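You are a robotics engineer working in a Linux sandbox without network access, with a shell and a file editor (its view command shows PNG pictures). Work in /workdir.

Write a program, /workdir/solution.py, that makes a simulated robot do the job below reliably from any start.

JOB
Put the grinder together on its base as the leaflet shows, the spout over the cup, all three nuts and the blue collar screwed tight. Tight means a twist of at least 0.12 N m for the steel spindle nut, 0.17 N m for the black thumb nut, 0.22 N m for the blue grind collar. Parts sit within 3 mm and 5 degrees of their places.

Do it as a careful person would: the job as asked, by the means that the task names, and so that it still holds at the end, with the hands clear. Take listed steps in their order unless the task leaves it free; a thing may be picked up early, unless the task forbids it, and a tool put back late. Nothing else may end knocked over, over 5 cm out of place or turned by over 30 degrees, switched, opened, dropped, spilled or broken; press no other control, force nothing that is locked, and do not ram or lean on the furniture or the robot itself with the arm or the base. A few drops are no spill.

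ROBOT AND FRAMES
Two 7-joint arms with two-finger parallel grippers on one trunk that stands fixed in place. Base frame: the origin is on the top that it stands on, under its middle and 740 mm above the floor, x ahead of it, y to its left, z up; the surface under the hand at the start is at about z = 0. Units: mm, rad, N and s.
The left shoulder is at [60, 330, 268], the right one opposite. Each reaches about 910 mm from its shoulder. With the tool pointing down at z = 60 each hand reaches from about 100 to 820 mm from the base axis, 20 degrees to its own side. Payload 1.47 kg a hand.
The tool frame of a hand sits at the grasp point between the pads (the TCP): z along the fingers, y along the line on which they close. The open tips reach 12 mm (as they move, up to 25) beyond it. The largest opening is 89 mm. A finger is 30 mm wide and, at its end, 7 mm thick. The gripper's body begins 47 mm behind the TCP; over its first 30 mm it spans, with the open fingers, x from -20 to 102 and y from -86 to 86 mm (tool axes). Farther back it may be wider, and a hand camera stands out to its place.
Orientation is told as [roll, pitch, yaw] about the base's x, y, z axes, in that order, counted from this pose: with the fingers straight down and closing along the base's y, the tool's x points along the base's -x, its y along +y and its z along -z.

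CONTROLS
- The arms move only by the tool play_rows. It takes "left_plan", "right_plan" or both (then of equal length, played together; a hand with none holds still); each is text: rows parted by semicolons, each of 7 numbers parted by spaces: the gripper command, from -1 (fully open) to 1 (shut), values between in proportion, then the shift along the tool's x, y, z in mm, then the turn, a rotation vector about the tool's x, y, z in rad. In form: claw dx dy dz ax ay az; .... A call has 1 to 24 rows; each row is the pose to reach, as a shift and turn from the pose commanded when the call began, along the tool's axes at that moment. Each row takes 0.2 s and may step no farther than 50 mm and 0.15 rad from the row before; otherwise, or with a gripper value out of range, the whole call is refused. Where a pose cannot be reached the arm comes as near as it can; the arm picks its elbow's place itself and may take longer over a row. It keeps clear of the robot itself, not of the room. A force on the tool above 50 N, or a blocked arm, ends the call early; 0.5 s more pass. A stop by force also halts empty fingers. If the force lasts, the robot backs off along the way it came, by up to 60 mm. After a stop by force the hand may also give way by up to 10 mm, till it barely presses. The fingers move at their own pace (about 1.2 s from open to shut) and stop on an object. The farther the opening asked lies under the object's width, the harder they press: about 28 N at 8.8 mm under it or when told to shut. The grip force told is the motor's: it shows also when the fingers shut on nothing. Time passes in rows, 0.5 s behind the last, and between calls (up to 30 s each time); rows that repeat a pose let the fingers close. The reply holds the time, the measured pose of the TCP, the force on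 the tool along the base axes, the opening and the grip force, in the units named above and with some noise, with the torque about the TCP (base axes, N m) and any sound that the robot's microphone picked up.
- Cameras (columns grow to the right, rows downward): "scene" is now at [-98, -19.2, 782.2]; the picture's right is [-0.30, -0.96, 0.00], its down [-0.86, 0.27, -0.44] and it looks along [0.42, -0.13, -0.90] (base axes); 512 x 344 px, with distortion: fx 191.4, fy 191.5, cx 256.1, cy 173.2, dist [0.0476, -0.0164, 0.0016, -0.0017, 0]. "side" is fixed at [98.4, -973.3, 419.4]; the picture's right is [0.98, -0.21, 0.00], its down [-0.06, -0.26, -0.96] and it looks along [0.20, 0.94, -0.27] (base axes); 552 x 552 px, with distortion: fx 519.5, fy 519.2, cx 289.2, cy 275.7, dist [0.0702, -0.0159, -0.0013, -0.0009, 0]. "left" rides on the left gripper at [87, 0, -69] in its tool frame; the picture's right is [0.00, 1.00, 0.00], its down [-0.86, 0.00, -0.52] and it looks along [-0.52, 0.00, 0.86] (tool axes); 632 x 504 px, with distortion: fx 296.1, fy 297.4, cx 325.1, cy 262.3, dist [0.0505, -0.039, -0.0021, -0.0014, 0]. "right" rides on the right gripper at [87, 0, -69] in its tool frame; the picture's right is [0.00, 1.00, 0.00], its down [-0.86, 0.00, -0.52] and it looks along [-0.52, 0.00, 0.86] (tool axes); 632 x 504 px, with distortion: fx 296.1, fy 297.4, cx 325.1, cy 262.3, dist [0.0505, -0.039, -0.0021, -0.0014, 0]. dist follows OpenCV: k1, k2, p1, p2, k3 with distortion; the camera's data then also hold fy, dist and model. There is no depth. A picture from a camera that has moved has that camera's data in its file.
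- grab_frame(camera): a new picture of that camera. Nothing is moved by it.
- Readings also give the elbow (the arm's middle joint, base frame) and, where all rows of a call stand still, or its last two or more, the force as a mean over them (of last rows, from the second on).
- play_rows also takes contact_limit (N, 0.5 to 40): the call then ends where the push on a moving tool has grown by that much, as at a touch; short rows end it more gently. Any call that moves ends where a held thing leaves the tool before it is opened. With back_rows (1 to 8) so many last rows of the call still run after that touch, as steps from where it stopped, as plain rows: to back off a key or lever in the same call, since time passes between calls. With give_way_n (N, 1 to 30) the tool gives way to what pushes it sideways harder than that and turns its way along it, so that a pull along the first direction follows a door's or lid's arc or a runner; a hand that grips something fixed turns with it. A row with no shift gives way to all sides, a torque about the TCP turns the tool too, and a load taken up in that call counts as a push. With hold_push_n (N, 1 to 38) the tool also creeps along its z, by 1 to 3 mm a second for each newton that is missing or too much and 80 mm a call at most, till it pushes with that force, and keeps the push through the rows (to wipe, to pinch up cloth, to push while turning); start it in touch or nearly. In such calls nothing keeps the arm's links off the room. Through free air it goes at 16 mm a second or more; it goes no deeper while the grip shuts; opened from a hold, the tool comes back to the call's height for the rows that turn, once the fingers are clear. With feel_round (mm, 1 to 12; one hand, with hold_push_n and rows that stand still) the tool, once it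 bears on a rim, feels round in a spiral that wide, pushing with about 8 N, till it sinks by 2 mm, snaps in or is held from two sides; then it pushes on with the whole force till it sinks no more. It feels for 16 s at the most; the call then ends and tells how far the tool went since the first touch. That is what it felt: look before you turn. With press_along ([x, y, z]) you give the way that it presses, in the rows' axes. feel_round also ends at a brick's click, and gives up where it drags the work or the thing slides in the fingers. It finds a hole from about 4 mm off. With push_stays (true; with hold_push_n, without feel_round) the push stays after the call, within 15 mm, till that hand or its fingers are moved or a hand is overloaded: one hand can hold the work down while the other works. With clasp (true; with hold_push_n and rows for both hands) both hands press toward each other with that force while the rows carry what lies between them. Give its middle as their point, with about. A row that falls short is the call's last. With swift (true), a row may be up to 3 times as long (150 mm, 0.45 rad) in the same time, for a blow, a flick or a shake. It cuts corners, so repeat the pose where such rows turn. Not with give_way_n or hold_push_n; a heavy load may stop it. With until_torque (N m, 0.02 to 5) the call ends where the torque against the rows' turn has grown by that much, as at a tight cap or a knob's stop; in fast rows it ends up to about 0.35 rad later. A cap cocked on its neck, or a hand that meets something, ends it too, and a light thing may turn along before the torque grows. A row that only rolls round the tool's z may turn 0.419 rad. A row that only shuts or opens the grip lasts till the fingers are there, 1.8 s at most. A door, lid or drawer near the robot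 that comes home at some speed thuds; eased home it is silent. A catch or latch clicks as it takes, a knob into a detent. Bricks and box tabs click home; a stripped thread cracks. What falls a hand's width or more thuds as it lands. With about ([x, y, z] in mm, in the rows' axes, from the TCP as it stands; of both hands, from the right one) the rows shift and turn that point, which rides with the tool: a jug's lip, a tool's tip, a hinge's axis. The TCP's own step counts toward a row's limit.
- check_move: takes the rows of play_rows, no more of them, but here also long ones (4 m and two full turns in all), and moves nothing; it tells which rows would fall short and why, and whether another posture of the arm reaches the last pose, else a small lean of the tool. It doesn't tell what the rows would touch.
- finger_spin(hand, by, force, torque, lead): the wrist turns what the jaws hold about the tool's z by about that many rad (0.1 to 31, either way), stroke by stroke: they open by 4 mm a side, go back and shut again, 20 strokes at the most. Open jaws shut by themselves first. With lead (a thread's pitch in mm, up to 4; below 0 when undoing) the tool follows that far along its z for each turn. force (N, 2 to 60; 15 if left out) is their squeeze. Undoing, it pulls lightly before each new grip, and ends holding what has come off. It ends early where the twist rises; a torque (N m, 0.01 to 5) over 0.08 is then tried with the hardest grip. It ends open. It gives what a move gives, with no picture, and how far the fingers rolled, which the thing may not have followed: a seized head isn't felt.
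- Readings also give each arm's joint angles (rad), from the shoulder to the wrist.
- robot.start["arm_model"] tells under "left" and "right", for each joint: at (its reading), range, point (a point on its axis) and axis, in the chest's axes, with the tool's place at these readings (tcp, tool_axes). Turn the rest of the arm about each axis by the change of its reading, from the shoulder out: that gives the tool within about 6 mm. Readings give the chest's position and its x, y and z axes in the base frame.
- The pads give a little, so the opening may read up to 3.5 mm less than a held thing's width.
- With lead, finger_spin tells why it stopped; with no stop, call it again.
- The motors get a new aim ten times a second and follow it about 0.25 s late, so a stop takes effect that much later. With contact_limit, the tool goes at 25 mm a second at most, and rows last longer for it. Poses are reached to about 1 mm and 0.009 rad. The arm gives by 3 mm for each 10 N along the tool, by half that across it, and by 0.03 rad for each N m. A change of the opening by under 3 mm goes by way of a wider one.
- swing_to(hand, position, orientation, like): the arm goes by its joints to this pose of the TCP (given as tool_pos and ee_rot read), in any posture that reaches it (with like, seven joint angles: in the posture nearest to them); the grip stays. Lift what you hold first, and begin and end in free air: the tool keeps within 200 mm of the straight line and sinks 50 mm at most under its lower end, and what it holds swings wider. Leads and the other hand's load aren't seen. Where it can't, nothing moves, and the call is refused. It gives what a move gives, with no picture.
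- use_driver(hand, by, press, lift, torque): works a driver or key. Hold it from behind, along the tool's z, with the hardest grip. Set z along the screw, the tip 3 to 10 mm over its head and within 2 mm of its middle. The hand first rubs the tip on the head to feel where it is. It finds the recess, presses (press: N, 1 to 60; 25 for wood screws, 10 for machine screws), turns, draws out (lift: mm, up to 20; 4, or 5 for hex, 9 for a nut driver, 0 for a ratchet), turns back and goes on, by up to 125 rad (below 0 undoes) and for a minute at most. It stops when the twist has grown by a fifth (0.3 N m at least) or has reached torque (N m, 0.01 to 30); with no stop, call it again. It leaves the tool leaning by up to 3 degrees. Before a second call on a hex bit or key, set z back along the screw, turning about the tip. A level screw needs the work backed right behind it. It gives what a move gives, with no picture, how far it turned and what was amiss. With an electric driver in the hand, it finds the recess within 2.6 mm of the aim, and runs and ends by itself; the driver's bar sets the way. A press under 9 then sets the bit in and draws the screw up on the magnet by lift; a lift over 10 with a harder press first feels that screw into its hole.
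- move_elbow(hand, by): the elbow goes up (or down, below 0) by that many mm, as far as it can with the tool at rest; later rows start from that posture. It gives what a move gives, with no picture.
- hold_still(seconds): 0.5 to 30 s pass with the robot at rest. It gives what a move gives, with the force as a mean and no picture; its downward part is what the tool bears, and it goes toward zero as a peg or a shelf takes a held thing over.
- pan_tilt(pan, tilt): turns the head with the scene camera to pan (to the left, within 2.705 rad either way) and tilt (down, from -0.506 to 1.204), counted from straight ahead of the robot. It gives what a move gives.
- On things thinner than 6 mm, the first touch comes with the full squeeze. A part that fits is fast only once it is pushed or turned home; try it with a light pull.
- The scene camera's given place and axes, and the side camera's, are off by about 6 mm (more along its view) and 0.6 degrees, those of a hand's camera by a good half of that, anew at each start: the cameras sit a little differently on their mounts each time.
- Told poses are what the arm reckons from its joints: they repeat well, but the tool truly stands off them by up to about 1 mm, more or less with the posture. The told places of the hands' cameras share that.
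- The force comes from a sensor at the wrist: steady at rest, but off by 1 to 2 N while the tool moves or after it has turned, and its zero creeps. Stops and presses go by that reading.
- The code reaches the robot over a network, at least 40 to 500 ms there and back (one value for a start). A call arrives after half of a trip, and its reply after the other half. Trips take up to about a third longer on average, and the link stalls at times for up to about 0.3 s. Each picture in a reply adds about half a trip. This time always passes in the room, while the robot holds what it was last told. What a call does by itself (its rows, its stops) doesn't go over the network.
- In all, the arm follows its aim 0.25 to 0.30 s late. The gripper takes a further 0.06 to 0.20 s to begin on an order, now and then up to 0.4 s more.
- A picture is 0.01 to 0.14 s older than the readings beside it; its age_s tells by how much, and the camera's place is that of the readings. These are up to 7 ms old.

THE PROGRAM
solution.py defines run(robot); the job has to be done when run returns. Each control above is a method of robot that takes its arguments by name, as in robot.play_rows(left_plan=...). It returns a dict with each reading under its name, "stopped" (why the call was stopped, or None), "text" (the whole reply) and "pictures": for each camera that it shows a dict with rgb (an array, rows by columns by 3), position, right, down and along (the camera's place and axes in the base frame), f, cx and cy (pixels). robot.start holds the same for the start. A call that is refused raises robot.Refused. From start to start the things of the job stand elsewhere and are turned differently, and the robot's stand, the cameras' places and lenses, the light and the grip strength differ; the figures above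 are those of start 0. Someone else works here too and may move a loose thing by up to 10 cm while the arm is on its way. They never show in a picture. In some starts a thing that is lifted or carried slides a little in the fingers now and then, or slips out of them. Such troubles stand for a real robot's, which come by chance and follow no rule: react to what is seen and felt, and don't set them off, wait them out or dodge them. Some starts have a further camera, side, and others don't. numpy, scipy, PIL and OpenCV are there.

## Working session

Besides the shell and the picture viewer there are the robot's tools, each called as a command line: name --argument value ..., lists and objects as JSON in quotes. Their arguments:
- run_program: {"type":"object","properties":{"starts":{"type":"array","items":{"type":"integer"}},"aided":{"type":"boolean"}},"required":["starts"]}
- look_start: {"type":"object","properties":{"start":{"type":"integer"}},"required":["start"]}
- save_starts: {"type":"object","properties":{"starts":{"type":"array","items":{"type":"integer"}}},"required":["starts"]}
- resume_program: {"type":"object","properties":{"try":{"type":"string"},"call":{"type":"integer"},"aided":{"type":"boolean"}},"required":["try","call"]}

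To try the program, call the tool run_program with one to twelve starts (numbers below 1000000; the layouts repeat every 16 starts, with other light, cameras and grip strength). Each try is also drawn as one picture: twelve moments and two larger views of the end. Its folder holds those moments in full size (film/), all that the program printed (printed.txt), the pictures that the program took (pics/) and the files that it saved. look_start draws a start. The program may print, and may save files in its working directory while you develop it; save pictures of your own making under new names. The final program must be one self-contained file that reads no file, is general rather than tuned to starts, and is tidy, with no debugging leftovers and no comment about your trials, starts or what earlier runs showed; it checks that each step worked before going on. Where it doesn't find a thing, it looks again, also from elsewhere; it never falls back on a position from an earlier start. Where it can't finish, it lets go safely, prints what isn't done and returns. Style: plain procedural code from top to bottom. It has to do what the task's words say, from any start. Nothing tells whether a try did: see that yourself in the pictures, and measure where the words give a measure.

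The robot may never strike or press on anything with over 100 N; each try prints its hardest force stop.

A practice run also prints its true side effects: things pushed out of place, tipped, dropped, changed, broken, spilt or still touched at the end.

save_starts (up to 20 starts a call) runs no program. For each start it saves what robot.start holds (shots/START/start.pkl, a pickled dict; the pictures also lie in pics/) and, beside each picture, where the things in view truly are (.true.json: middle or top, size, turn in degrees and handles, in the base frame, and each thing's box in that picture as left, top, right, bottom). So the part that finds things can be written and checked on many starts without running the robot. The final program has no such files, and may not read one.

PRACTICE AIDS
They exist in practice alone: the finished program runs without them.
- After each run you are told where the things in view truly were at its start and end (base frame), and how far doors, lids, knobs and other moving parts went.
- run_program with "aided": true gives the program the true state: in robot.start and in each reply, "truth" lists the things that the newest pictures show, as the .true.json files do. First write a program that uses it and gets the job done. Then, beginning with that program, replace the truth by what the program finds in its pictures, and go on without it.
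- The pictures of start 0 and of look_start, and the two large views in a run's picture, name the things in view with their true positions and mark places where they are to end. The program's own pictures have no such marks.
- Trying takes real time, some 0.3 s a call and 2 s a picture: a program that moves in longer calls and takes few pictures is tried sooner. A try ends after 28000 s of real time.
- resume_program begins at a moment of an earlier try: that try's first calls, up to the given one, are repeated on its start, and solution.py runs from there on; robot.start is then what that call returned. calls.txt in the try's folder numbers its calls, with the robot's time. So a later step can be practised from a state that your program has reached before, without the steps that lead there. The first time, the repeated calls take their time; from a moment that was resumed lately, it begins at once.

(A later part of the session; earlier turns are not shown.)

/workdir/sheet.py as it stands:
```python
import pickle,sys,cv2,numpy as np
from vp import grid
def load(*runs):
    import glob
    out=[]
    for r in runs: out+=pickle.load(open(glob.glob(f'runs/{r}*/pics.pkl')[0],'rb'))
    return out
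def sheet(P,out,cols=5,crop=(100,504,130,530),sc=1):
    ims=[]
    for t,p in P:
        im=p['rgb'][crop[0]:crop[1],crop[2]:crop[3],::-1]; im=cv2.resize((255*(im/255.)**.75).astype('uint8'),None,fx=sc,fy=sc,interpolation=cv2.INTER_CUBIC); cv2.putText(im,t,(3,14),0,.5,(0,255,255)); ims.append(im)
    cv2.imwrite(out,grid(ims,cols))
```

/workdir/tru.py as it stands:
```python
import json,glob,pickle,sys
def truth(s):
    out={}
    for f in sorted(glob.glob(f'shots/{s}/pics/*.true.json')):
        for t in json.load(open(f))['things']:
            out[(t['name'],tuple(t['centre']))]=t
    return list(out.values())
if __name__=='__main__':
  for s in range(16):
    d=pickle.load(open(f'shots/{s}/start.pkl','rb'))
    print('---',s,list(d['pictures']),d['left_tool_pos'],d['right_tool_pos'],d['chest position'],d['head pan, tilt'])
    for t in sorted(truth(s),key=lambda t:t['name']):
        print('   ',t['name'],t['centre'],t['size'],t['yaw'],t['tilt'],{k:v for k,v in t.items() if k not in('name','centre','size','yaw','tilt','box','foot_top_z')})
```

```bash
cd /workdir && sed -n 1,330p src/5_job.py
```

```text
# ---------------------------------------------------------------- looking

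def picture(hand, tag=''):
    """A hand camera's picture, its place tied to the TCP's reading so that both share the arm's errors."""
    raw = command('grab_frame', camera=hand)['pictures'][hand]
    keep(tag, hand, raw)  # dev
    pic = develop(raw)
    pic['eye'] = reading(hand, 'tool_pos') - pic['axes'] @ TCP_IN_CAMERA
    return remount(pic, job['mount'][hand])


def look_stance(hand, xy, yaw, z):
    """A stance, at least this high, from which the camera looks steeply down on a place."""
    place = xy - LOOK_BACK * unit(yaw)
    place = SHOULDER[hand] + max(reach_to(hand, place), 225) * unit(bearing(hand, place))
    stance = np.array([*place, z, yaw, 0])
    return at_height(stance, max(z, headroom(hand, stance)))


def find_base_roughly():
    pic = develop(job['robot'].start['pictures']['scene'])
    for pan, tilt in ((0, 1.1), (0.6, 1.0), (-0.6, 1.0), (0, 0.7), (None, None)):
        score, pose = sight_base(pic, np.array([375, 0]), 600)
        note('scene base', score, pose)  # dev
        if score > 0.45:
            return pose
        if pan is not None:
            command('pan_tilt', pan=pan, tilt=tilt)
            pic = develop(command('grab_frame', camera='scene')['pictures']['scene'])
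    raise RuntimeError('the base was not found')


def fit_base(pic, spans=(4, 3, 2, 1.5, 1.5)):
    """Update the base's pose from a picture. Returns whether its outline showed there."""
    pose, quality = fit([pic], box_edges, job['base'], [3, 3, 0, 0, 0, 0.03], spans)
    note('  base', (pose - job['base'])[[0, 1, 5]] * (1, 1, 57.3), round(quality, 2))  # dev
    if quality > 0.5:
        job['base'] = pose
    return quality > 0.5


def find_base(hand):
    """Look for the base from high above the place where it was last seen."""
    for aside in (0, 1.2, -1.2):
        xy = job['base'][:2]
        travel(hand, look_stance(hand, xy, bearing(hand, xy) + aside, HIGH))
        pic = picture(hand, 'findbase')
        score, pose = sight_base(pic, xy, 240)
        note('  sight base', score, pose)  # dev
        if score > 0.3:
            before = job['base']
            job['base'] = upright(pose, 0, before[5] + wrap(2 * (pose[5] - before[5])) / 2)
            if fit_base(pic, (8, 5, 3, 2, 2)) or score > 0.55:
                return
            job['base'] = before
    raise RuntimeError('the base is not to be seen')


def calibrate(hand):
    """Find how the camera sits on its mount from two pairs of opposite views of the bare base."""
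    pics = []
    for quarter, (back, z) in enumerate(2 * [(LOOK_BACK, 215), (10, 185)]):
        yaw = bearing(hand, job['base']) + (quarter - 1.5) * np.pi / 2
        travel(hand, np.array([*job['base'][:2] - back * unit(yaw), z, yaw, 0]))
        pics.append(picture(hand, 'cal'))
    slack = [5, 5, 0, 0, 0, 0.05, 3, 3, 3, 0.01, 0.01, 0.01]
    rough = [fit(pics, box_edges, np.r_[job['base'], shift, np.zeros(3)], slack, (20, 14, 10, 7, 5, 3))[0]
             for shift in (np.zeros(3), *4 * np.eye(3), *-4 * np.eye(3))]
    numbers, quality = best(fit(pics, bare_base_edges, start, slack, (4, 3, 2, 1.5, 1.5)) for start in rough)
    note('calibrated', hand, numbers * np.r_[1, 1, 1, 1, 1, 57.3, 1, 1, 1, 1e3, 1e3, 1e3], quality)  # dev
    if quality > 0.55:
        job['base'], job['mount'][hand] = numbers[:6], numbers[6:]
    return quality > 0.55


def take_stock(pic, centre, reach):
    """Add what a picture shows about a place to the sightings; older ones in plain view count for less."""
    fixed = np.concatenate([grinder_cylinders(), robot_cylinders()])

    def in_view(kind, pose):
        radius, z = RINGS[kind][0]
        ray = np.linspace(with_z(pose[:2], z), pic['eye'], 50)
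        return (abs(pose[:2] - centre).max() < reach - radius and clearance(np.r_[ray, [pose[:3]]], fixed) > 0
                and in_frame(pic, project(pic, with_z(pose[:2] + radius * AROUND, z)), True).all())

    job['sightings'] = [(merit * (0.8 if in_view(kind, pose) else 1), kind, pose)
                        for merit, kind, pose in job['sightings']]
    fresh = [(merit * (0.7 if behind_base(pose[:3]) > 200 else 1), kind, pose)
             for merit, kind, pose in sight_parts(pic, dict.fromkeys(job['loose']), centre, reach)
             if merit > 0.6 * sure_merit(kind) and in_view(kind, pose) and behind_base(pose[:3]) < 320
             and sum(name == kind and np.linalg.norm(xy - middle(kind, pose)[:2]) < 15 for name, xy in job['misses']) < 2]
    job['sightings'] += fresh
    return fresh


def sure_merit(kind):
    """A sighting this good is no chance likeness. The clear hopper never shows well."""
    return 0.24 if kind == 'hopper' else 0.4


def forget(xy, within):
    job['sightings'] = [(merit, kind, pose) for merit, kind, pose in job['sightings']
                        if np.linalg.norm(middle(kind, pose)[:2] - xy) > within]


def look_round(hand, stance):
    job['opening'][hand] = OPEN
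    travel(hand, stance)
    pic = picture(hand, 'survey')
    take_stock(pic, pic['eye'][:2] + 0.4 * pic['eye'][2] * pic['axes'][:2, 2], 440)


def views(hand, listed):
    """The listed survey views, drawn in or left out where they would come near the leaflet or the wall."""
    stances = []
    for inward, reach, tilt in listed:
        while reach > 250 and behind_base(high_stance(hand, inward, reach + CAMERA_OUT)[:3]) > 270:
            reach -= 20
        if clear_of_wall(hand, inward, reach):
            stances.append(high_stance(hand, inward, reach, tilt))
    return stances


def look_over(xy):
    """Take stock of the table round a place from high above it."""
    hand = nearer_hand(xy)
    tilt = 0.3 * (reach_to(hand, xy) > 400)
    view = INWARD[hand] * bearing(hand, xy), np.clip(reach_to(hand, xy) + 20 - 250 * tilt, 250, 560), tilt
    take_turn(hand)
    for stance in views(hand, [view]):
        look_round(hand, stance)


def places_of(kind):
    return [pose for name, pose in loose_parts() if name == kind]


def whereabouts(kind, near):
    """Where a loose part is believed to be. Without a sighting of it, the table is searched."""
    looks = [(hand, stance) for hand in sorted(SHOULDER, key=lambda hand: reach_to(hand, near))
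             for stance in sorted(views(hand, SURVEY + MORE_VIEWS), key=lambda view: np.linalg.norm(view[:2] - near))]
    while not places_of(kind):
        if not looks:
            raise RuntimeError(f'the {kind} was not found')
        hand, stance = looks.pop(0)
        take_turn(hand)
        look_round(hand, stance)
    return min(places_of(kind), key=lambda pose: np.linalg.norm(pose[:2] - near))


# ---------------------------------------------------------------- picking up

def hold_on(kind, pose):
    """The width of a part where the fingers take it, and the place for their lowest point."""
    if not toppled(pose):
        return GRIP[kind][0], pose[:3] + (0, 0, GRIP[kind][1])
    band = to_world(pose, (0, 0, np.mean([z for r, z in OUTLINE[kind] if r == radius_of(kind)])))
    return 2 * radius_of(kind), with_z(band[:2], max(band[2] - 9, hull(kind, pose)[:, 2].min() + 2))


def opening_for(kind, pose):
    """Close by an arm's foot the fingers have to open wide, to pass on either side of it."""
    return OPEN if reach_to(nearer_hand(pose), pose) < 112 else min(hold_on(kind, pose)[0] + 16, OPEN)


def grip_stance(kind, pose, yaw, tilt):
    """The stance that puts the pads on a part. A hand that tilts takes it near the fingertips' lower corner."""
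    width, place = hold_on(kind, pose)
    side = np.sign(tilt) or int(toppled(pose))
    stance = np.array([*place[:2] - 6 * side * np.cos(2 * tilt) * unit(yaw), place[2] - abs(side), yaw, tilt])
    stance[:3] -= tool_axes(stance) @ (-15 * side, 0, tip_length(width))
    return stance


def level_tilt(kind, pose, grip):
    """The tilt to which the hand has to go from this grip to stand the part upright."""
    axis = axes_of(pose)[:, 2]
    lean = np.arctan2(axis[:2] @ unit(grip[3]) + 1e-6, axis[2])
    return grip[4] + (lean if 180 in LEANS[kind] else abs(lean))


def grips_for(hand, kind, pose):
    """Grips on a part, the best first. Room counts, and a plumb hand, though near its own foot it has to tilt."""
    around, gap = obstacles(pose[:2]), opening_for(kind, pose)
    out = bearing(hand, middle(kind, pose))
    liked = pose[5] if kind == 'housing' else out + 0.5 * wrap(job['base'][5] - out)
    lying = abs(np.sin(pose[4])) > 0.1
    rights_itself = 0.5 * np.arctan2(2 * max(r for r, z in OUTLINE[kind] if z == 0), height_of(kind))
    options = []
    for tilt in TILTS:
        for roll in wrap(pose[5] - out + np.array([0, np.pi])).clip(-3, 3) if lying else np.arange(-3, 3.01, 0.2):
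            grip = grip_stance(kind, pose, out + roll, tilt)
            points = hand_points(grip, gap)
            if wrist_reach(hand, grip) > 212 and points[:, 2].min() > 0 and not near_wall(points):
                level = level_tilt(kind, pose, grip)
                merit = min(clearance(points, around), 14) - 2 * abs(wrap(out + roll - liked))
                merit += 0.2 * np.clip((points[:, 2] - leaflet_height(points)).min(), -50, 30)
                merit -= 12 * abs(tilt) + 8 * (tilt != 0)
                merit -= min(60 * max(abs(level - np.clip(level, min(TILTS), max(TILTS))) - rights_itself, 0), 45)
                merit -= sum(8 + 20 * (abs(wrap(failed[3] - grip[3])) < 0.5) for failed in job['failed grips']
                             if failed[4] == tilt and np.linalg.norm((failed - grip)[:2]) < 40)
                options.append((merit, grip))
    return ranked(options)


def close_look(hand, kind, pose):
    """A picture from over a part, turned as for its grip, and higher where the arm cannot come in over it."""
    xy, top = middle(kind, pose)[:2], hull(kind, pose)[:, 2].max()
    yaws = [grip[3] for grip in grips_for(hand, kind, pose) if grip[4] == 0]
    for yaw in [*yaws, *bearing(hand, xy) + np.array([0, 0.7, -0.7, 1.4, -1.4])]:
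        stance = look_stance(hand, xy, yaw, top + 85)
        if clearance(hand_points(stance, OPEN), robot_cylinders()) > 10:
            break
    aside = np.linalg.norm(stance[:2] + CAMERA_OUT * unit(stance[3]) - xy) + radius_of(kind)
    stance[2] = max(stance[2], top + 1.5 * aside - 60)
    travel(hand, stance)
    if tidy_elbow(hand):
        travel(hand, stance)
    return picture(hand, 'close ' + kind)


def approach(kind):
    """Bring a hand over a loose part and see it from close by. Returns the hand, the part's pose and a grip."""
    near = job['base'][:2]
    for _ in range(16):
        expected = whereabouts(kind, near)
        near = middle(kind, expected)[:2]
        hand = nearer_hand(near)
        take_turn(hand)
        job['opening'][hand] = opening_for(kind, expected)
        pic = close_look(hand, kind, expected)
        forget(near, 20)
        fresh = take_stock(pic, near, 150)
        note('  close', [(round(m, 2), k, (middle(k, p)[:2] - near).round(1).tolist(), round(p[2]), round(p[4] * 57.3)) for m, k, p in sorted(fresh, key=lambda s: -s[0]) if np.linalg.norm(p[:2] - near) < 30 or k == kind][:4])  # dev
        seen = [pose for merit, name, pose in fresh if name == kind and merit > 0.7 * sure_merit(kind)
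                and any(pose is place for place in places_of(kind))]
        if not seen:
            job['misses'].append((kind, near))
            look_over(near)
            continue
        pose = min(seen, key=lambda place: np.linalg.norm(middle(kind, place)[:2] - near))
        if np.linalg.norm(middle(kind, pose)[:2] - near) < 8:
            grip = first_in_reach(hand, grips_for(hand, kind, pose))
            if grip is not None:
                note('  grip', kind, hand, 'r', round(reach_to(hand, pose)), 'roll', round(wrap(grip[3] - bearing(hand, pose)), 1), 'tilt', grip[4], 'room', round(clearance(hand_points(grip, job['opening'][hand]), obstacles(pose[:2]))))  # dev
                return hand, pose, grip
            job['misses'].append((kind, near))
            forget(near, 20)
        near = middle(kind, pose)[:2]
    raise RuntimeError(f'the {kind} could not be made out or reached')


def load_pose():
    """Where the part in the fingers is, by the arm's readings."""
    load = job['load']
    position, axes = tool_now(load['hand'])
    foot = position + axes @ load['foot']
    return upright(foot, foot[2], stance_now(load['hand'])[3] + load['turned'])


def load_stance(xy, z, yaw, tilt=0.0):
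    """The stance that puts the foot of the part in the fingers at this place."""
    stance = np.array([*xy, z, yaw, tilt])
    stance[:3] -= tool_axes(stance) @ job['load']['foot']
    return stance


def pattern(pic, pixels):
    """The fine run of the edges at each set of pixels, as unit vectors that can be compared."""
    field = edge_field(pic['image'], pic['grain'])
    values = sample(dict(image=field - cv2.GaussianBlur(field, (0, 0), 5)), pixels).reshape(len(pixels), -1)
    return values / np.linalg.norm(values, axis=1, keepdims=True)


def follow_slide(pic):
    """Measure how far the held part has slid since it was gripped. Returns whether it is still held well."""
    load = job['load']
    likeness = pattern(pic, load['pixels']) @ load['pattern']
    slide = SLIDES[likeness.argmax()]
    note('  slid', slide, round(likeness.max(), 2), 'next', round(likeness[abs(SLIDES - slide) > 2].max(), 2), reading(load['hand'], 'finger_gap'))  # dev
    if likeness.max() < 0.22:
        return False
    load['foot'] = load['gripped'] + slide * load['down']
    return height_of(load['kind']) - GRIP[load['kind']][1] - slide > 2.5


def holding():
    return -8 < reading(job['load']['hand'], 'finger_gap') - job['load']['width'] < 5


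def grasp(hand, kind, pose, grip):
    """Come down on a part and shut the fingers. Returns whether it is in them."""
    width = hold_on(kind, pose)[0]
    job['opening'][hand] = opening_for(kind, pose)
    depth = tip_length(width) - ((hull(kind, pose) - grip[:3]) @ tool_axes(grip)[:, 2]).min()
    travel(hand, drawn_back(grip, depth + 10))
    for _ in range(2):
        if np.linalg.norm((stance_now(hand) - grip)[:3]) > 2.5:
            lower(hand, grip)
    slack = [2, 2, 0, 0, 0, 0.05 * (kind == 'housing' or toppled(pose))]
    seen, quality = fit_part([picture(hand, 'low ' + kind)], kind, pose, slack, (6, 4, 2, 2))
    position, axes = tool_now(hand)
    note('  low', (pose[:3] - position) @ axes, 'dz', round(position[2] - grip[2], 1), 'shift', (seen - pose)[:3] @ axes, round(quality, 2))  # dev
    if position[2] > grip[2] + 2 or quality < 0.6 * sure_merit(kind) or np.linalg.norm((seen - pose)[:2]) > 4:
        return False
    set_fingers(hand, 0)
    if not -8 < reading(hand, 'finger_gap') - width < 5:
        note('  gap', reading(hand, 'finger_gap'))  # dev
        set_fingers(hand, opening_for(kind, pose))
        job['misses'].append((kind, middle(kind, pose)[:2]))
        return False
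    pic = picture(hand, 'shut ' + kind)
    position, axes = tool_now(hand)
    foot = (pose[:3] - position) @ axes * (1, 0, 1)
    seen, quality = fit_part([pic], kind, np.r_[position + axes @ foot, pose[3:]], slack, (4, 3, 2, 1.5))
    note('  shut', reading(hand, 'finger_gap'), foot, 'shift', (seen[:3] - position) @ axes - foot, round((seen[5] - pose[5]) * 57.3, 1), round(quality, 2))  # dev
    pixels = project(pic, to_world(seen, skin(kind, to_local(seen, pic['eye']))) - SLIDES[:, None, None] * (0, 0, 1))
    job['load'] = dict(hand=hand, kind=kind, width=width, taken=pose, level=level_tilt(kind, pose, grip),
                       foot=foot, gripped=foot, shape=(hull(kind, pose) - pose[:3]) @ axes, down=-axes[2],
                       turned=seen[5] - stance_now(hand)[3], pixels=np.float32(pixels),
                       pattern=pattern(pic, pixels[SLIDES == 0])[0])
    forget(middle(kind, pose)[:2], radius_of(kind) + 10)
    job['loose'].remove(kind)
    return True


def let_go():
    load, job['load'] = job['load'], None
```

```bash
cd /workdir && sed -n 331,800p src/5_job.py; cat src/9_dev.py
```

```text
    set_fingers(load['hand'], load['width'] + (5 if load['width'] < 15 else 12))


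def set_down():
    """Stand the part in the fingers, as nearly upright as the hand can turn it, on a free piece of the table."""
    load, hand = job['load'], job['load']['hand']
    now, around = stance_now(hand), obstacles(np.array([np.inf, np.inf]))
    tilt = np.clip(load['level'], min(TILTS), max(TILTS))
    options = []
    for spot in to_world(job['base'], with_z(grid((-50, 0), 400, 30), 0)).reshape(-1, 3):
        if -230 < behind_base(spot) < 130 and spot[0] > 100 and reach_to(hand, spot) < 520:
            for roll in (0, -1.2, 1.2, -2, 2, -2.9, 2.9) if tilt else (0,):
                stance = load_stance(spot[:2], 0, bearing(hand, spot) + roll, tilt)
                if reach_to(nearer_hand(spot), spot) > 260 and 230 < wrist_reach(hand, stance) < 600:
                    points = np.concatenate([hand_points(stance, load['width'] + 12), load_points(stance)])
                    lift = np.array([0, 0, -points[:, 2].min()])
                    room = min(clearance(points + lift, around), clearance(load_points(stance), around) - 15,
                               (points[:, 2] + lift[2] - leaflet_height(points)).min())
                    effort = 0.03 * np.linalg.norm(spot[:2] - now[:2]) + 2 * abs(roll - wrap(now[3] - bearing(hand, now)))
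                    options.append((min(room, 18) - effort, at_height(stance, stance[2] + lift[2])))
    stance = first_in_reach(hand, ranked(options))
    if stance is None:
        stance = ranked(options)[0]
    travel(hand, at_height(stance, stance[2] + 20))
    for _ in range(2):
        if holding() and stance_now(hand)[2] > stance[2] + 2:
            lower(hand, at_height(stance, stance[2] - 1))
    note('  set down', stance, stance_now(hand) - stance, reading(hand, 'finger_gap'))  # dev
    give_up_load()


def give_up_load():
    """Open the fingers and count the part as loose again. One that has left them is looked for along its way."""
    kind, taken, held = job['load']['kind'], job['load']['taken'], holding()
    xy = load_points(stance_now(job['load']['hand'])).mean(0)[:2]
    let_go()
    job['loose'].append(kind)
    if toppled(taken) or not held:
        job['fallen'].add(kind)
    if held:
        job['sightings'].append((1.0, kind, upright(xy, 0, taken[5])))
    else:
        note('  LOST', kind, 'between', taken[:2], xy)  # dev
        for share in (0.2, 0.8):
            look_over(taken[:2] + share * (xy - taken[:2]))


def pick_up(kind):
    for _ in range(10):
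        hand, pose, grip = approach(kind)
        if not grasp(hand, kind, pose, grip):
            job['failed grips'].append(grip)
        elif grip[4] or toppled(pose):
            set_down()
        else:
            return hand
    raise RuntimeError(f'the {kind} could not be picked up')


# ---------------------------------------------------------------- fitting on

def seat_xy(seat):
    return to_world(job['base'], (*seat, 0))[:2]


def work_yaw(kind):
    """The camera points to the back of the base, but away from the box where the cup goes in."""
    return job['base'][5] + np.pi * (kind == 'cup')


def look_at_base(hand, kind, seat, tag):
    """A picture from above a seat in which the base has been measured, or None if the load was lost on the way."""
    for _ in range(3):
        stance = look_stance(hand, seat_xy(seat), work_yaw(kind), 215)
        if job['load'] and kind != 'cup':
            stance[:2] = seat_xy(seat)
            stance[2] = max(215, headroom(hand, stance))
        travel(hand, stance)
        if job['load'] and not holding():
            return None
        pic = picture(hand, tag + kind)
        if fit_base(pic):
            return pic
        find_base(hand)
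    raise RuntimeError('the base cannot be measured')


def fitted_offset(pic, kind, seat, z):
    """How far a picture shows a fitted part from its seat, and how clearly."""
    expected = upright(seat_xy(seat), z, job['base'][5])
    pose, quality = fit_part([pic], kind, expected, [1.5, 1.5, 0, 0, 0, 0.03 * (kind == 'housing')], (4, 3, 2, 1.5))
    return pose[:2] - expected[:2], quality


def insert(hand, xy, yaw, entry, rest):
    """Lower the held part onto its seat, feeling for the way in if it catches. Returns whether it rests there."""
    kind = job['load']['kind']
    travel(hand, load_stance(xy, entry + 6, yaw))
    if not (holding() and follow_slide(picture(hand, 'above ' + kind))):
        return False
    for _ in range(3):
        if np.linalg.norm(load_pose()[:2] - xy) > 0.3:
            follow(hand, [load_stance(xy, entry + 3, yaw)])
    note('  above', load_pose()[:2] - xy, wrap(stance_now(hand)[3] - yaw) * 57.3)  # dev
    for attempt in range(4):
        if attempt == 2:
            stay(hand, hold_push_n=8, feel_round=4)
            xy = load_pose()[:2]
        else:
            lower(hand, load_stance(xy, rest - 1.5, yaw), 4 + attempt)
        note('  insert', attempt, load_pose()[:3] - (*xy, rest), reading(hand, 'force'))  # dev
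        if load_pose()[2] > rest + 2 and holding():
            follow_slide(picture(hand, 'caught ' + kind))
        if load_pose()[2] < rest + 2 or not holding():
            return holding()
    return False


def twist_borne(hand, kind, enough):
    """Turn a nut on in small steps with the hardest grip. Returns the highest twist felt, stopping at enough."""
    zero, twist = reading(hand, 'torque')[2], 0.0
    set_fingers(hand, 0)
    felt = []  # dev
    for _ in range(18):
        play(hand, 2 * [(0, 0, 0, 0, 0, 0.9 / GRIP[kind][0])])
        twist = max(twist, reading(hand, 'torque')[2] - zero)
        felt.append(round(reading(hand, 'torque')[2] - zero, 2))  # dev
        if twist >= enough:
            break
    set_fingers(hand, GRIP[kind][0] + 10)
    note('  twist', felt, 'zero', zero, reading(hand, 'torque')[2])  # dev
    return twist


def screw_home(hand, kind):
    pitch, home, wanted = THREAD[kind]
    start, rolled = load_pose(), 0.0
    needed = 2 * np.pi * (start[2] - home) / pitch
    for _ in range(8):
        reply = command('finger_spin', hand=hand, by=float(np.clip(needed + 8 - rolled, 6, 31)), force=20,
                        torque=1.4 * wanted, lead=pitch)
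        rolled += abs(reply.get('fingers rolled', 0))
        job['opening'][hand] = GRIP[kind][0] + 10
        note('  spin', reply.get('fingers rolled'), reply.get('strokes'), 'foot', load_pose()[:3] - start[:3], 'left', needed - rolled, stance_now(hand)[4], reading(hand, 'joint angles'))  # dev
        roll = -INWARD[hand] * reading(hand, 'joint angles')[6]
        follow(hand, [load_stance(start[:2], np.interp(rolled, (0, needed), (start[2], home)),
                                  stance_now(hand)[3] + max(-1.8 - roll, 0))])
        if reply['stopped']:
            twist = twist_borne(hand, kind, 1.2 * wanted)
            if twist >= 1.2 * wanted:
                print(f'the {kind} bears a twist of {twist:.2f} N m')
                return
        if rolled > needed + 25:
            break
    raise RuntimeError(f'the {kind} does not come tight')


def bring_to_seat(kind, seat, entry, rest, host):
    """Fetch a part and lower it onto its seat. Returns the hand that still holds it there."""
    for _ in range(6):
        hand = job['load']['hand'] if job['load'] else pick_up(kind)
        pic = look_at_base(hand, kind, (0, 0), 'over ')
        if pic is None:
            give_up_load()
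            continue
        if not follow_slide(pic):
            note('  SLID')  # dev
            set_down()
            continue
        xy = seat_xy(seat)
        if host:
            offset, quality = fitted_offset(pic, *next(part for part in job['fitted'] if part[0] == host))
            note('  host', offset, round(quality, 2))  # dev
            xy = xy + 0.8 * offset * (quality > 0.6 * sure_merit(host))
        yaw = job['base'][5] - job['load']['turned'] if kind == 'housing' else work_yaw(kind)
        if insert(hand, xy, yaw, entry, rest):
            return hand
    raise RuntimeError(f'the {kind} does not go onto its seat')


def fit_on(kind, seat, entry, rest, host):
    note('STEP', kind)  # dev
    hand = bring_to_seat(kind, seat, entry, rest, host)
    try:
        if kind in THREAD:
            screw_home(hand, kind)
            rest = THREAD[kind][1]
    finally:
        let_go()
        job['fitted'].append((kind, seat, rest))
    offset, quality = fitted_offset(look_at_base(hand, kind, seat, 'placed '), kind, seat, rest)
    note('  placed', offset, round(quality, 2))  # dev
    if np.linalg.norm(offset) > 3 or quality < 0.5 * sure_merit(kind):
        note('  NOT SEEN ON SEAT')  # dev
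        return  # dev
        raise RuntimeError(f'the {kind} is not seen on its seat')


# ---------------------------------------------------------------- the job

def get_ready():
    """Find the base, calibrate both hand cameras on it and survey the table."""
    job['base'] = find_base_roughly()
    if not swing('left', parking('left')):
        park('left')
    swing('right', high_stance('right', bearing('right', job['base']), 320))
    for hand in ('right', 'left'):
        take_turn(hand)
        for _ in range(3):
            find_base(hand)
            if calibrate(hand):
                break
        else:
            raise RuntimeError(f'the {hand} camera cannot be calibrated')
        for stance in views(hand, SURVEY):
            look_round(hand, stance)
    note('stock', [(kind, pose[:2].round().tolist(), round(next(m for m, k, p in job['sightings'] if p is pose), 2)) for kind, pose in loose_parts()])  # dev


def withdraw():
    if job['load']:
        set_down()
    for hand in sorted(SHOULDER, key=lambda hand: np.linalg.norm(stance_now(hand)[:2] - job['base'][:2])):
        park(hand)


def run(robot):
    job.update(robot=robot, readings=robot.start, base=None, load=None, fitted=[], sightings=[], misses=[], fallen=set(),
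               loose=[step[0] for step in STEPS], opening=dict.fromkeys(SHOULDER, OPEN),
               mount={hand: np.zeros(6) for hand in SHOULDER})
    job['failed grips'] = []
    done = 0
    try:
        get_ready()
        for step in STEPS[:LAST]:
            fit_on(*step)
            done += 1
        print('the grinder is put together')
    except (RuntimeError, robot.Refused) as trouble:
        print(f'stopped: {trouble}; not done:', ', '.join(step[0] for step in STEPS[done:]))
    try:
        if job['base'] is not None:
            withdraw()
    except (RuntimeError, robot.Refused) as trouble:
        print('the hands could not be withdrawn:', trouble)


import pickle, time
np.set_printoptions(precision=2, suppress=True, linewidth=250, legacy='1.25')
T0 = time.time()


def note(*words):
    print(f"[{job['readings']['clock']:.0f}]", *words, file=open("notes.txt", "a"), flush=True)


def keep(tag, hand, raw):
    job['shots'] = job.get('shots', 0) + 1
    state = {k: v for k, v in job.items() if k not in ('robot', 'readings', 'sightings')}
    if state['load']: state['load'] = {k: v for k, v in state['load'].items() if k not in ('pixels', 'pattern')}
    state['readings'] = {k: v for k, v in job['readings'].items() if k not in ('pictures', 'arm_model')}
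    pickle.dump((tag, hand, dict(raw), state), open(f"s{job['shots']:03d}_{tag.replace(' ', '_')}.pkl", 'wb'))
```

```bash
cd /workdir && cat t_fall.py x_drop.py dr.py build.py mock.py; ls runs | tail -30; ls runs/019_start* | head -80
```

```text
from dr import *
import sys,collections
ims=[]; t0=time.time(); n=0
for path in sorted(glob.glob('runs/019_*/s*_fallen_*.pkl')):
    hand,pic=shot(path); kind,taken,at,xy,t=job['dropped']; c=np.array(t['centre'])
    if len(sys.argv)>1 and kind not in sys.argv[1].split(','): continue
    floor=78.7 if c[2]>78 else 0
    if np.linalg.norm(c[:2]-at[:2])>150 and kind=='thumb nut': continue
    job['DBG']=[]; leans=(0,*LEANS[kind]); S=sight_resting(pic,kind,np.r_[c[:2]+(4,-3),floor],0.5*radius_of(kind)+6,leans); n+=1
    k=int(np.argmax([s[0] for s in S])); m,_,p=S[k]; tl=t['tilt']
    if 180 not in LEANS[kind] and tl>170: tl=0
    ok=abs(leans[k]-tl)<13 and np.linalg.norm(middle(kind,p)[:2]-c[:2])<(4 if kind!='housing' else 25)
    if not ok or tl or floor: print('ok ' if ok else 'BAD',os.path.relpath(path,'runs')[9:-4].ljust(28),'tilt',tl,'z',c[2],'d',np.linalg.norm(middle(kind,p)[:2]-c[:2]).round(1),' | '.join(f'{l}: {s[0]:.2f} ({d[0]:.2f} {d[1]:.2f} {d[2]:.2f})' for l,s,d in zip(leans,S,job['DBG'])))
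    if not ok or (tl and len(sys.argv)>1): ims.append(overlay(pic,lambda e:part_edges(kind,e),p,200,25,f'{kind} {tl} {leans[k]} {m:.2f}'))
print(n,(time.time()-t0)/n)
if ims: save(ims,7)

_command = command
def command(control, **arguments):
    reply = _command(control, **arguments)
    if 'truth' in reply and control == 'grab_frame': job['truth'] = reply['truth']
    return reply

NAME = {'cup':'copper grounds cup','bush':'brass bush','sweeper':'white sweeper wheel','cone':'cone burr','worm':'green feed worm','spindle nut':'steel spindle nut','housing':'burr housing','thumb nut':'black thumb nut','ring':'grey ring burr','collar':'blue grind collar','seal':'red throat seal','hopper':'clear bean hopper','guard':'yellow finger guard','lid':'black hopper lid'}

def drop_on_way(hand, goal, rng):
    corners = np.array([stance_now(hand), *route(hand, goal)])
    corners[:, 3] = np.unwrap(corners[:, 3])
    path = []
    for start, end in zip(corners, corners[1:]):
        rows = max(np.linalg.norm((end - start)[:3]) / 42, np.linalg.norm((end - start)[3:]) / 0.13)
        path += list(np.linspace(start, end, int(rows) + 2)[1:])
    k = int(rng.integers(1, min(len(path), 19)))
    moves = moves_to(hand, (path + 4 * path[-1:])[:k + 5])
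    claw = 1 - 2 * min(job['load']['width'] + 14, OPEN) / OPEN
    text = '; '.join(' '.join(f'{v:.4f}' for v in (1 if i < k else claw, *m)) for i, m in enumerate(moves))
    job['opening'][hand] = job['load']['width'] + 14
    stopped = command('play_rows', **{hand + '_plan': text})['stopped']
    return k, len(path), load_points(path[k]).mean(0), stopped

def run(robot):
    job.update(robot=robot, readings=robot.start, base=None, load=None, fitted=[], sightings=[], misses=[], fallen=set(),
               loose=[step[0] for step in STEPS], opening=dict.fromkeys(SHOULDER, OPEN), mount={hand: np.zeros(6) for hand in SHOULDER})
    job['failed grips'] = []
    get_ready()
    rng = np.random.default_rng(int(job['base'][0] * 1000))
    for kind, seat, entry, rest, host in STEPS:
        note('STEP', kind)
        try:
            hand = pick_up(kind)
        except RuntimeError as e:
            note('FAILED', e); print('FAILED', e)
            continue
        taken = job['load']['taken']
        goal = np.array([*seat_xy(seat if kind != 'cup' else (-57, 0)), 215, work_yaw(kind), 0])
        k, n, at, stopped = drop_on_way(hand, goal, rng)
        xy = load_points(stance_now(hand)).mean(0)[:2]
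        job['load'] = None
        job['dropped'] = (kind, taken, at, xy)
        found = None
        for place in (taken[:2] + 0.2 * (xy - taken[:2]), taken[:2] + 0.8 * (xy - taken[:2]), xy + (0, 150), xy - (0, 150), xy + (-100, 0)):
            look_over(place)
            things = job['truth']['things'] if isinstance(job['truth'], dict) else job['truth']
            mine = [t for t in things if t['name'].startswith(NAME[kind]) and not any(np.linalg.norm(p[:2] - t['centre'][:2]) < 8 for p in places_of(kind))]
            if mine:
                found = min(mine, key=lambda t: np.linalg.norm(np.array(t['centre'][:2]) - xy))
                if place is not None and np.linalg.norm(place - (taken[:2] + 0.2 * (xy - taken[:2]))) > 1: break
        note('DROP', kind, 'row', k, 'of', n, 'at', at, to_local(job['base'], at)[:2], 'real' if stopped else '', found and (np.array(found['centre']) - at, found['tilt'], found['foot_top_z'], to_local(job['base'], found['centre'])[:2]))
        if found:
            c = np.array(found['centre']); hand = nearer_hand(c); take_turn(hand)
            job['opening'][hand] = 70
            job['dropped'] += (found,)
            pose = upright(c, max(found['foot_top_z'][1] - height_of(kind), 0))
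            stance = look_stance(hand, c[:2], bearing(hand, c) + rng.uniform(-1, 1), found['foot_top_z'][1] + 85)
            aside = np.linalg.norm(stance[:2] + CAMERA_OUT * unit(stance[3]) - c[:2]) + radius_of(kind)
            stance[2] = max(stance[2], found['foot_top_z'][1] + 1.5 * aside - 60)
            if not near_wall(hand_points(stance, 70)):
                travel(hand, stance)
                picture(hand, 'fallen ' + kind)
    withdraw()
# dev env for looking at pictures dumped by a run
from dv import *
import dv
G=dv.__dict__
for f in('4_room','5_job'): exec(open(f'/workdir/src/{f}.py').read(),G)
def note(*w): print(*w)
G['note']=note
globals().update({k:v for k,v in G.items() if not k.startswith('__')})
def shot(path):
    tag,hand,raw,state=pickle.load(open(path,'rb')); job.clear(); job.update(state); job['sightings']=[]
    pic=develop(raw); pic['eye']=reading(hand,'tool_pos')-pic['axes']@TCP_IN_CAMERA
    return hand,remount(pic,job['mount'][hand])
def shots(run,pat='*'): return sorted(glob.glob(f'/workdir/runs/{run}/s[0-9]*_{pat}.pkl'))
def save(ims,cols,name='a'):
    h=max(i.shape[0] for i in ims); w=max(i.shape[1] for i in ims); rows=-(-len(ims)//cols)
    out=np.zeros((rows*h,cols*w,3),'uint8')
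    for k,i in enumerate(ims): out[k//cols*h:k//cols*h+i.shape[0],k%cols*w:k%cols*w+i.shape[1]]=i
    cv2.imwrite(f'/workdir/v/{name}.png',out)
import sys,re
src=''.join(open(f'/workdir/src/{f}.py').read() for f in('1_head','2_vision','3_find','4_room','5_job'))
if sys.argv[1]=='final':
    src=''.join(l for l in src.splitlines(True) if not l.rstrip().endswith('# dev')).replace('STEPS[:LAST]','STEPS')
    src=re.sub(r"picture\(hand, (?:'[a-z ]*'|tag)(?: \+ kind)?\)","picture(hand)",src).replace("def picture(hand, tag='')","def picture(hand)")
    src=re.sub(r", '(over|placed) '\)",")",src).replace("seat, tag):","seat):")
else: src+=open('/workdir/src/9_dev.py').read()+f'\nLAST = {sys.argv[1]}\n'
open('/workdir/solution.py','w').write(src); compile(src,'s','exec'); print(len(src.splitlines()),'lines')
import sys,os,pickle,time,numpy as np
from tru import truth
src=open('solution.py').read()
def trial(s,verbose):
    g={}; exec(src,g); globals().update({k:g[k] for k in('unit','upright','wrap','turn','Rotation','GRIP','tip_length')})
    import dv,t_lay
    d=pickle.load(open(f'shots/{s}/start.pkl','rb')); x,y,a=t_lay.BASE[s%16]; base=upright((x,y),0,np.radians(a))
    parts=[[dv.KIND[t['name']],dv.tpose(t)] for t in truth(s) if t['name'] in dv.KIND]
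    class R:
        Refused=type('Refused',(Exception,),{}); start=d
        def __init__(S): S.st={k:v for k,v in d.items() if k!='pictures'}; S.st['text']=''; S.held=None; S.pics=0
        def pose(S,h): return np.array(S.st[h+'_tool_pos'],float),Rotation.from_euler('xyz',S.st[h+'_ee_rot']).as_matrix()*(-1,1,-1)
        def put(S,h,p,A,j7=None):
            o=g['stance_now'](h); S.st[h+'_tool_pos']=p; S.st[h+'_ee_rot']=Rotation.from_matrix(A*(-1,1,-1)).as_euler('xyz'); g['job']['readings']=S.st; n=g['stance_now'](h)
            q=list(S.st[h+'_joint angles']); q[6]=j7 if j7 is not None else q[6]-g['INWARD'][h]*wrap(n[3]-g['bearing'](h,n)-o[3]+g['bearing'](h,o)); S.st[h+'_joint angles']=q
            if abs(q[6])>3.2: print('   J7',q[6])
            if g['near_wall'](g['hand_points'](n,60)): print('   WALL',n)
        def play_rows(S,**k):
            h='left' if 'left_plan' in k else 'right'; rows=np.array([[float(v) for v in r.split()] for r in k[h+'_plan'].split(';')]); p,A=S.pose(h); assert len(rows)<=24
            st=np.diff(np.r_[np.zeros((1,7)),rows],axis=0); assert np.linalg.norm(st[:,1:4],axis=1).max()<50
            last=np.eye(3)
            for r in rows:
                assert Rotation.from_matrix(last.T@turn(r[4:])).magnitude()<(.15 if rows[:,1:6].any() else .419); last=turn(r[4:]); S.put(h,p+A@r[1:4],A@last)
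            gap=(1-rows[-1,0])*44.4; p,A=S.pose(h); S.st['clock']+=.2*len(rows)+.7; S.st['stopped']='torque' if 'until_torque' in k else None
            if gap<1 and not S.held:
                c=min(parts,key=lambda c:np.linalg.norm(c[1][:3]-p)); S.held=(c,(c[1][:3]-p)@A,h,c[1][5]-g['stance_now'](h)[3])
            if S.held and S.held[2]==h:
                S.held[0][1]=upright(p+A@S.held[1],(p+A@S.held[1])[2],S.held[3]+g['stance_now'](h)[3])
                if gap>1: S.held=None
                else: gap=GRIP[S.held[0][0]][0]
            S.st[h+'_finger_gap']=gap; S.st[h+'_torque']=[0,0,.3*(gap>1 and rows[-1,0]==1)]; return dict(S.st)
        def hold_still(S,**k): return dict(S.st)
        def finger_spin(S,**k): S.held=None; return dict(S.st,stopped='x')
        def check_move(S,**k): return dict(text='ok')
        def swing_to(S,hand,position,orientation,like):
            S.put(hand,np.array(position),Rotation.from_euler('xyz',orientation).as_matrix()*(-1,1,-1),like[6]); S.st[hand+'_joint angles']=like; S.st['clock']+=3; return dict(S.st)
        def grab_frame(S,camera):
            p,A=S.pose(camera); S.pics+=1
            return dict(text='',pictures={camera:dict(d['pictures'][camera],position=p+A@[87,0,-69],right=A[:,1],down=A@[-.856,0,-.517],along=A@[-.517,0,.856])})
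    real=g['sight_base']; g['sight_base']=lambda pic,c,r: real(pic,c,r) if r==600 else (1,base)
    g['fit']=lambda pics,m,start,*a:(np.r_[base,start[6:]] if m in(g['box_edges'],g['bare_base_edges']) else start,.8)
    g['sight_parts']=lambda pic,kinds,c,r,*a:[(.7,k,p*[1,1,0,1,1,1]) for k,p in parts if k in kinds and p[2]<5]
    g['pattern']=lambda pic,px:np.ones((len(px),1))*(1-abs(g['SLIDES'][:len(px),None])*(len(px)>1)*.01); g['keep']=lambda*a:0; log=[]; g['note']=lambda*w:(log.append(w),verbose and print(f"[{g['job']['readings']['clock']:.0f}]",*w)); r=R(); t=time.time(); g['run'](r)
    print(s,'clock',round(r.st['clock']),'pics',r.pics,'cpu',round(time.time()-t,1),'base',[(w[1].round(2),((w[2]-base)*[1,1,1,1,1,57.3])[[0,1,5]].round()) for w in log if w[0]=='scene base'],'stock',[len(w[1]) for w in log if w[0]=='stock'])
    print('    ',[(w[1],w[4],w[6],w[8],w[10]) for w in log if w[0]=='  grip' and (w[8] or w[10]<12)])
for s in sys.argv[2:]: trial(int(s),int(sys.argv[1]))
014_start3
014_start5
014_start6
015_start2
016_start2
017_start16
017_start17
017_start18
017_start19
017_start20
017_start22
017_start23
017_start24
017_start26
017_start28
017_start30
017_start31
018_start14
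019_start1
019_start10
019_start12
019_start13
019_start14
019_start2
019_start3
019_start4
019_start5
019_start6
020_start14
021_start14
runs/019_start1:
calls.txt
film
film.png
notes.txt
pics
printed.txt
replies.txt
s001_findbase.pkl
s002_cal.pkl
s003_cal.pkl
s004_cal.pkl
s005_cal.pkl
s006_survey.pkl
s007_survey.pkl
s008_survey.pkl
s009_survey.pkl
s010_findbase.pkl
s011_cal.pkl
s012_cal.pkl
s013_cal.pkl
s014_cal.pkl
s015_survey.pkl
s016_survey.pkl
s017_survey.pkl
s018_survey.pkl
s019_close_cup.pkl
s020_low_cup.pkl
s021_shut_cup.pkl
s022_survey.pkl
s023_survey.pkl
s024_fallen_cup.pkl
s025_close_bush.pkl
s026_low_bush.pkl
s027_shut_bush.pkl
s028_survey.pkl
s029_survey.pkl
s030_fallen_bush.pkl
s031_close_sweeper.pkl
s032_low_sweeper.pkl
s033_close_sweeper.pkl
s034_low_sweeper.pkl
s035_shut_sweeper.pkl
s036_close_sweeper.pkl
s037_low_sweeper.pkl
s038_shut_sweeper.pkl
s039_survey.pkl
s040_survey.pkl
s041_fallen_sweeper.pkl
s042_close_cone.pkl
s043_low_cone.pkl
s044_shut_cone.pkl
s045_survey.pkl
s046_survey.pkl
s047_fallen_cone.pkl
s048_close_worm.pkl
s049_low_worm.pkl
s050_shut_worm.pkl
s051_close_worm.pkl
s052_low_worm.pkl
s053_shut_worm.pkl
s054_survey.pkl
s055_survey.pkl
s056_fallen_worm.pkl
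s057_close_spindle_nut.pkl
s058_low_spindle_nut.pkl
s059_close_spindle_nut.pkl
s060_low_spindle_nut.pkl
s061_close_spindle_nut.pkl
s062_low_spindle_nut.pkl
s063_close_spindle_nut.pkl
s064_low_spindle_nut.pkl
s065_close_spindle_nut.pkl
s066_low_spindle_nut.pkl
s067_close_spindle_nut.pkl
s068_low_spindle_nut.pkl
s069_close_spindle_nut.pkl
s070_low_spindle_nut.pkl
s071_close_spindle_nut.pkl
s072_low_spindle_nut.pkl
```

View /workdir/v/a.png

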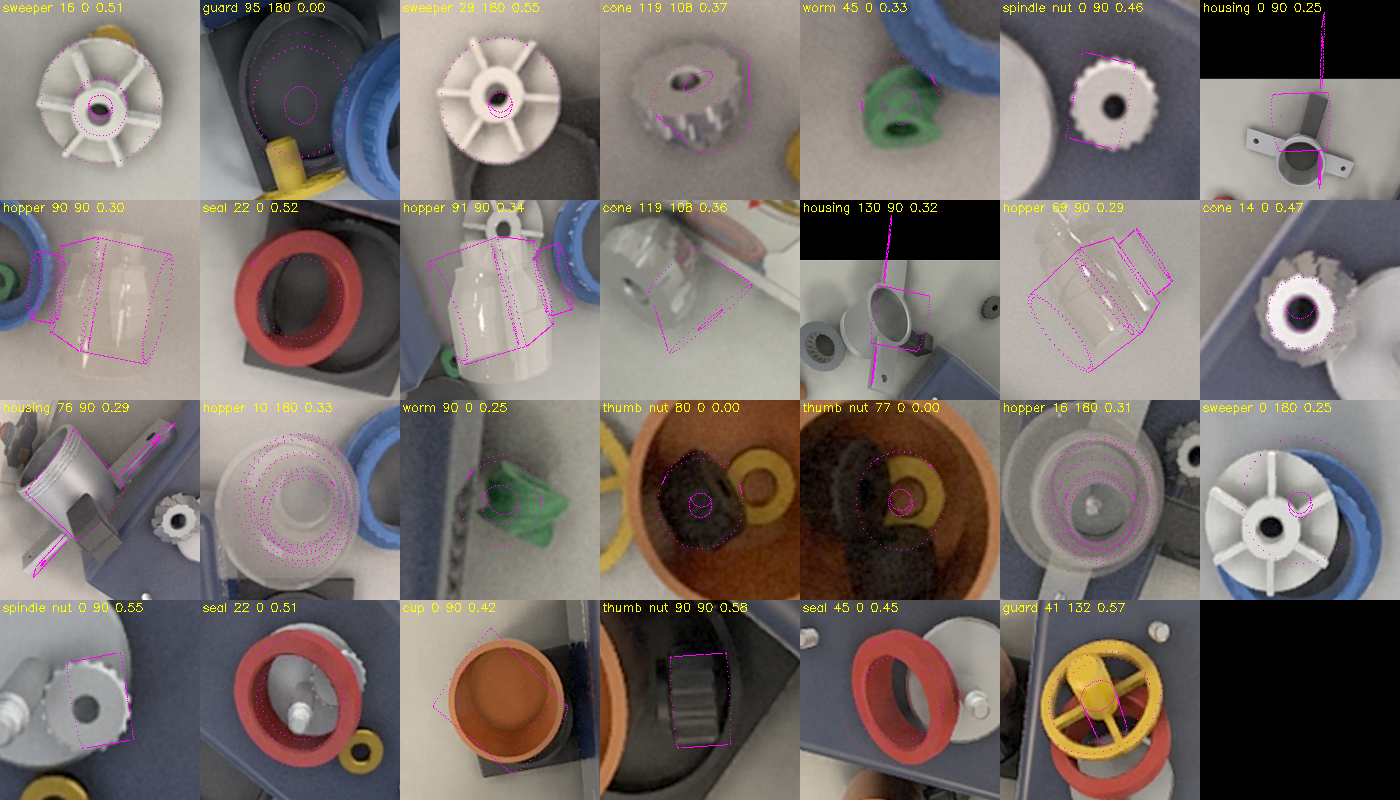

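```bash
cd /workdir && cat dv.py | head -60; python3 - <<'E'
import pickle,glob
p=sorted(glob.glob('/workdir/runs/019_start1/s*_survey.pkl'))[9]
tag,hand,raw,state=pickle.load(open(p,'rb'))
print(p,state.keys()); print(state['dropped']); t=state['truth']; print(type(t)); print(t if isinstance(t,dict) else t[:4])
E
grep -h "LOST\|SLID" runs/017_*/notes.txt | wc -l; grep -c "LOST" runs/017_*/notes.txt;  grep -c "SLID" runs/017_*/notes.txt; grep -h "LOST" runs/017_*/notes.txt
```

```text
import glob,pickle,json,os,time
exec(open('/workdir/src/1_head.py').read()); exec(open('/workdir/src/2_vision.py').read())
for f in ('3_find',):
    if os.path.exists(f'/workdir/src/{f}.py'): exec(open(f'/workdir/src/{f}.py').read())
np.set_printoptions(precision=2,suppress=True,linewidth=220)
from vp import grid as tile
from sheet import load
from tru import truth
KIND={'copper grounds cup':'cup','brass bush':'bush','white sweeper wheel':'sweeper','cone burr':'cone','green feed worm':'worm','steel spindle nut':'spindle nut','burr housing':'housing','black thumb nut':'thumb nut','grey ring burr':'ring','blue grind collar':'collar','red throat seal':'seal','clear bean hopper':'hopper','yellow finger guard':'guard','black hopper lid':'lid'}
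def tpose(t):
    c=np.array(t['centre'][:2],float); yaw=0
    if 'housing' in t['name']: yaw=np.radians(t['yaw']+90); c=c+22*unit(yaw)
    return upright(c,0,wrap(yaw))
def overlay(pic,model,pose,size=300,pad=12,label=''):
    C,seen=model(to_local(pose,pic['eye'])); u=project(pic,to_world(pose,C))[seen]
    lo,hi=u.min(0)-pad,u.max(0)+pad; c=(lo+hi)/2; k=size/(hi-lo).max()
    A=np.array([[k,0,size/2-k*c[0]],[0,k,size/2-k*c[1]]]); im=cv2.warpAffine(pic['image'][...,::-1],A,(size,size),flags=cv2.INTER_CUBIC)
    im=(255*(im/255.)**.7).astype('uint8')
    for v in np.round(u*k+A[:,2]).astype(int):
        if 0<=v.min() and v.max()<size: im[v[1],v[0]]=(255,0,255)
    cv2.putText(im,label,(2,11),0,.4,(0,255,255)); return im
def bundle(x,views,prior,spans=(3,2,1.5,1.5,1.5),eps=None):
    """views(x) -> list of (pic, world curves, seen); prior: sigma for each number"""
    x=np.array(x,float); x0=x.copy(); prior=np.array(prior,float); free=np.flatnonzero(prior)
    for span in spans:
        V=views(x); U=[project(p,C) for p,C,s in V]; E=[nearest_edges(v[0],u,span) for v,u in zip(V,U)]; S=[v[2]&in_frame(v[0],u) for v,u in zip(V,U)]
        J=[]
        for i in free:
            y=x.copy(); y[i]+=prior[i]*.003
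            J.append(np.concatenate([((project(p,C)-u)*e[0]).sum(-1)[s] if C.shape[:2]==u.shape[:2] else np.zeros(s.sum()) for (p,C,_),u,e,s in zip(views(y),U,E,S)])/.003)
        J=np.array(J).T; off,cl,ln=[np.concatenate([e[k][s] for e,s in zip(E,S)]) for k in(1,2,3)]; miss=off; ch=(x-x0)[free]/prior[free]
        for sc in span*np.array([1,.6,.4,.3,.3]):
            W=J.T*(cl*ln/(1+(miss/sc)**2)**2); st=np.linalg.solve(W@J+np.eye(len(free)),W@off-ch); miss=off-J@st
        x[free]+=st*prior[free]
    return x,np.average(cl*np.exp(-(miss/.9)**2),weights=ln)
/workdir/runs/019_start1/s023_survey.pkl dict_keys(['base', 'load', 'fitted', 'misses', 'fallen', 'loose', 'opening', 'mount', 'failed grips', 'truth', 'shots', 'dropped', 'readings'])
('cup', array([285.01931555,  77.05899195,   0.        ,   0.        ,
         0.        ,   0.        ]), array([298.55080281, -24.42969652, 122.53961439]), array([297.59753253, -58.55212794]))
<class 'list'>
[{'name': 'copper grounds cup', 'centre': [128.0, 104.0, 26.0], 'size': [52.0, 52.0, 58.0], 'yaw': 76.0, 'tilt': 90, 'foot_top_z': [-6.0, 58.0]}, {'name': 'brass bush', 'centre': [373.0, -267.0, 4.0], 'size': [20.0, 20.0, 8.0], 'yaw': 113.0, 'tilt': 0, 'foot_top_z': [0.0, 8.0]}, {'name': 'white sweeper wheel', 'centre': [192.0, -248.0, 5.0], 'size': [46.0, 46.0, 10.0], 'yaw': 43.0, 'tilt': 0, 'foot_top_z': [0.0, 10.0]}, {'name': 'cone burr', 'centre': [477.0, -137.0, 9.0], 'size': [32.0, 32.0, 18.0], 'yaw': 49.0, 'tilt': 0, 'foot_top_z': [0.0, 18.0]}]
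0grep: runs/017_*/notes.txt: No such file or directory
grep: runs/017_*/notes.txt: No such file or directory
grep: runs/017_*/notes.txt: No such file or directory
grep: runs/017_*/notes.txt: No such file or directory
```

```bash
cd /workdir && ls runs/017_start16 | grep -v pkl; grep -c "LOST" runs/017_*/printed.txt | tr '\n' ' '; echo; grep -c "SLID" runs/017_*/printed.txt | tr '\n' ' '; echo; grep -h "LOST" runs/017_*/printed.txt; grep -c "^\[.*STEP" runs/017_*/printed.txt | tr '\n' ' '; df -h /workdir | tail -1
```

```text
calls.txt
film
film.png
pics
printed.txt
replies.txt
solution.py
runs/017_start16/printed.txt:1 runs/017_start17/printed.txt:0 runs/017_start18/printed.txt:0 runs/017_start19/printed.txt:0 runs/017_start20/printed.txt:1 runs/017_start22/printed.txt:0 runs/017_start23/printed.txt:0 runs/017_start24/printed.txt:0 runs/017_start26/printed.txt:1 runs/017_start28/printed.txt:1 runs/017_start30/printed.txt:0 runs/017_start31/printed.txt:0 
runs/017_start16/printed.txt:0 runs/017_start17/printed.txt:0 runs/017_start18/printed.txt:0 runs/017_start19/printed.txt:0 runs/017_start20/printed.txt:0 runs/017_start22/printed.txt:0 runs/017_start23/printed.txt:1 runs/017_start24/printed.txt:0 runs/017_start26/printed.txt:0 runs/017_start28/printed.txt:0 runs/017_start30/printed.txt:0 runs/017_start31/printed.txt:0 
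[134]   LOST on the way [303.23  37.8   92.     0.     0.    -1.  ]
[100]   LOST on the way [219.29 -20.28  81.7    0.     0.    -1.07]
[289]   LOST on the way [292.4   -0.58 189.     0.     0.    -0.39]
[243]   LOST on the way [363.73 -14.13 121.11   0.     0.    -0.34]
runs/017_start16/printed.txt:1 runs/017_start17/printed.txt:14 runs/017_start18/printed.txt:2 runs/017_start19/printed.txt:15 runs/017_start20/printed.txt:2 runs/017_start22/printed.txt:5 runs/017_start23/printed.txt:14 runs/017_start24/printed.txt:14 runs/017_start26/printed.txt:4 runs/017_start28/printed.txt:4 runs/017_start30/printed.txt:2 runs/017_start31/printed.txt:15 /dev/vda        252G  5.7G   76G   8% /
```

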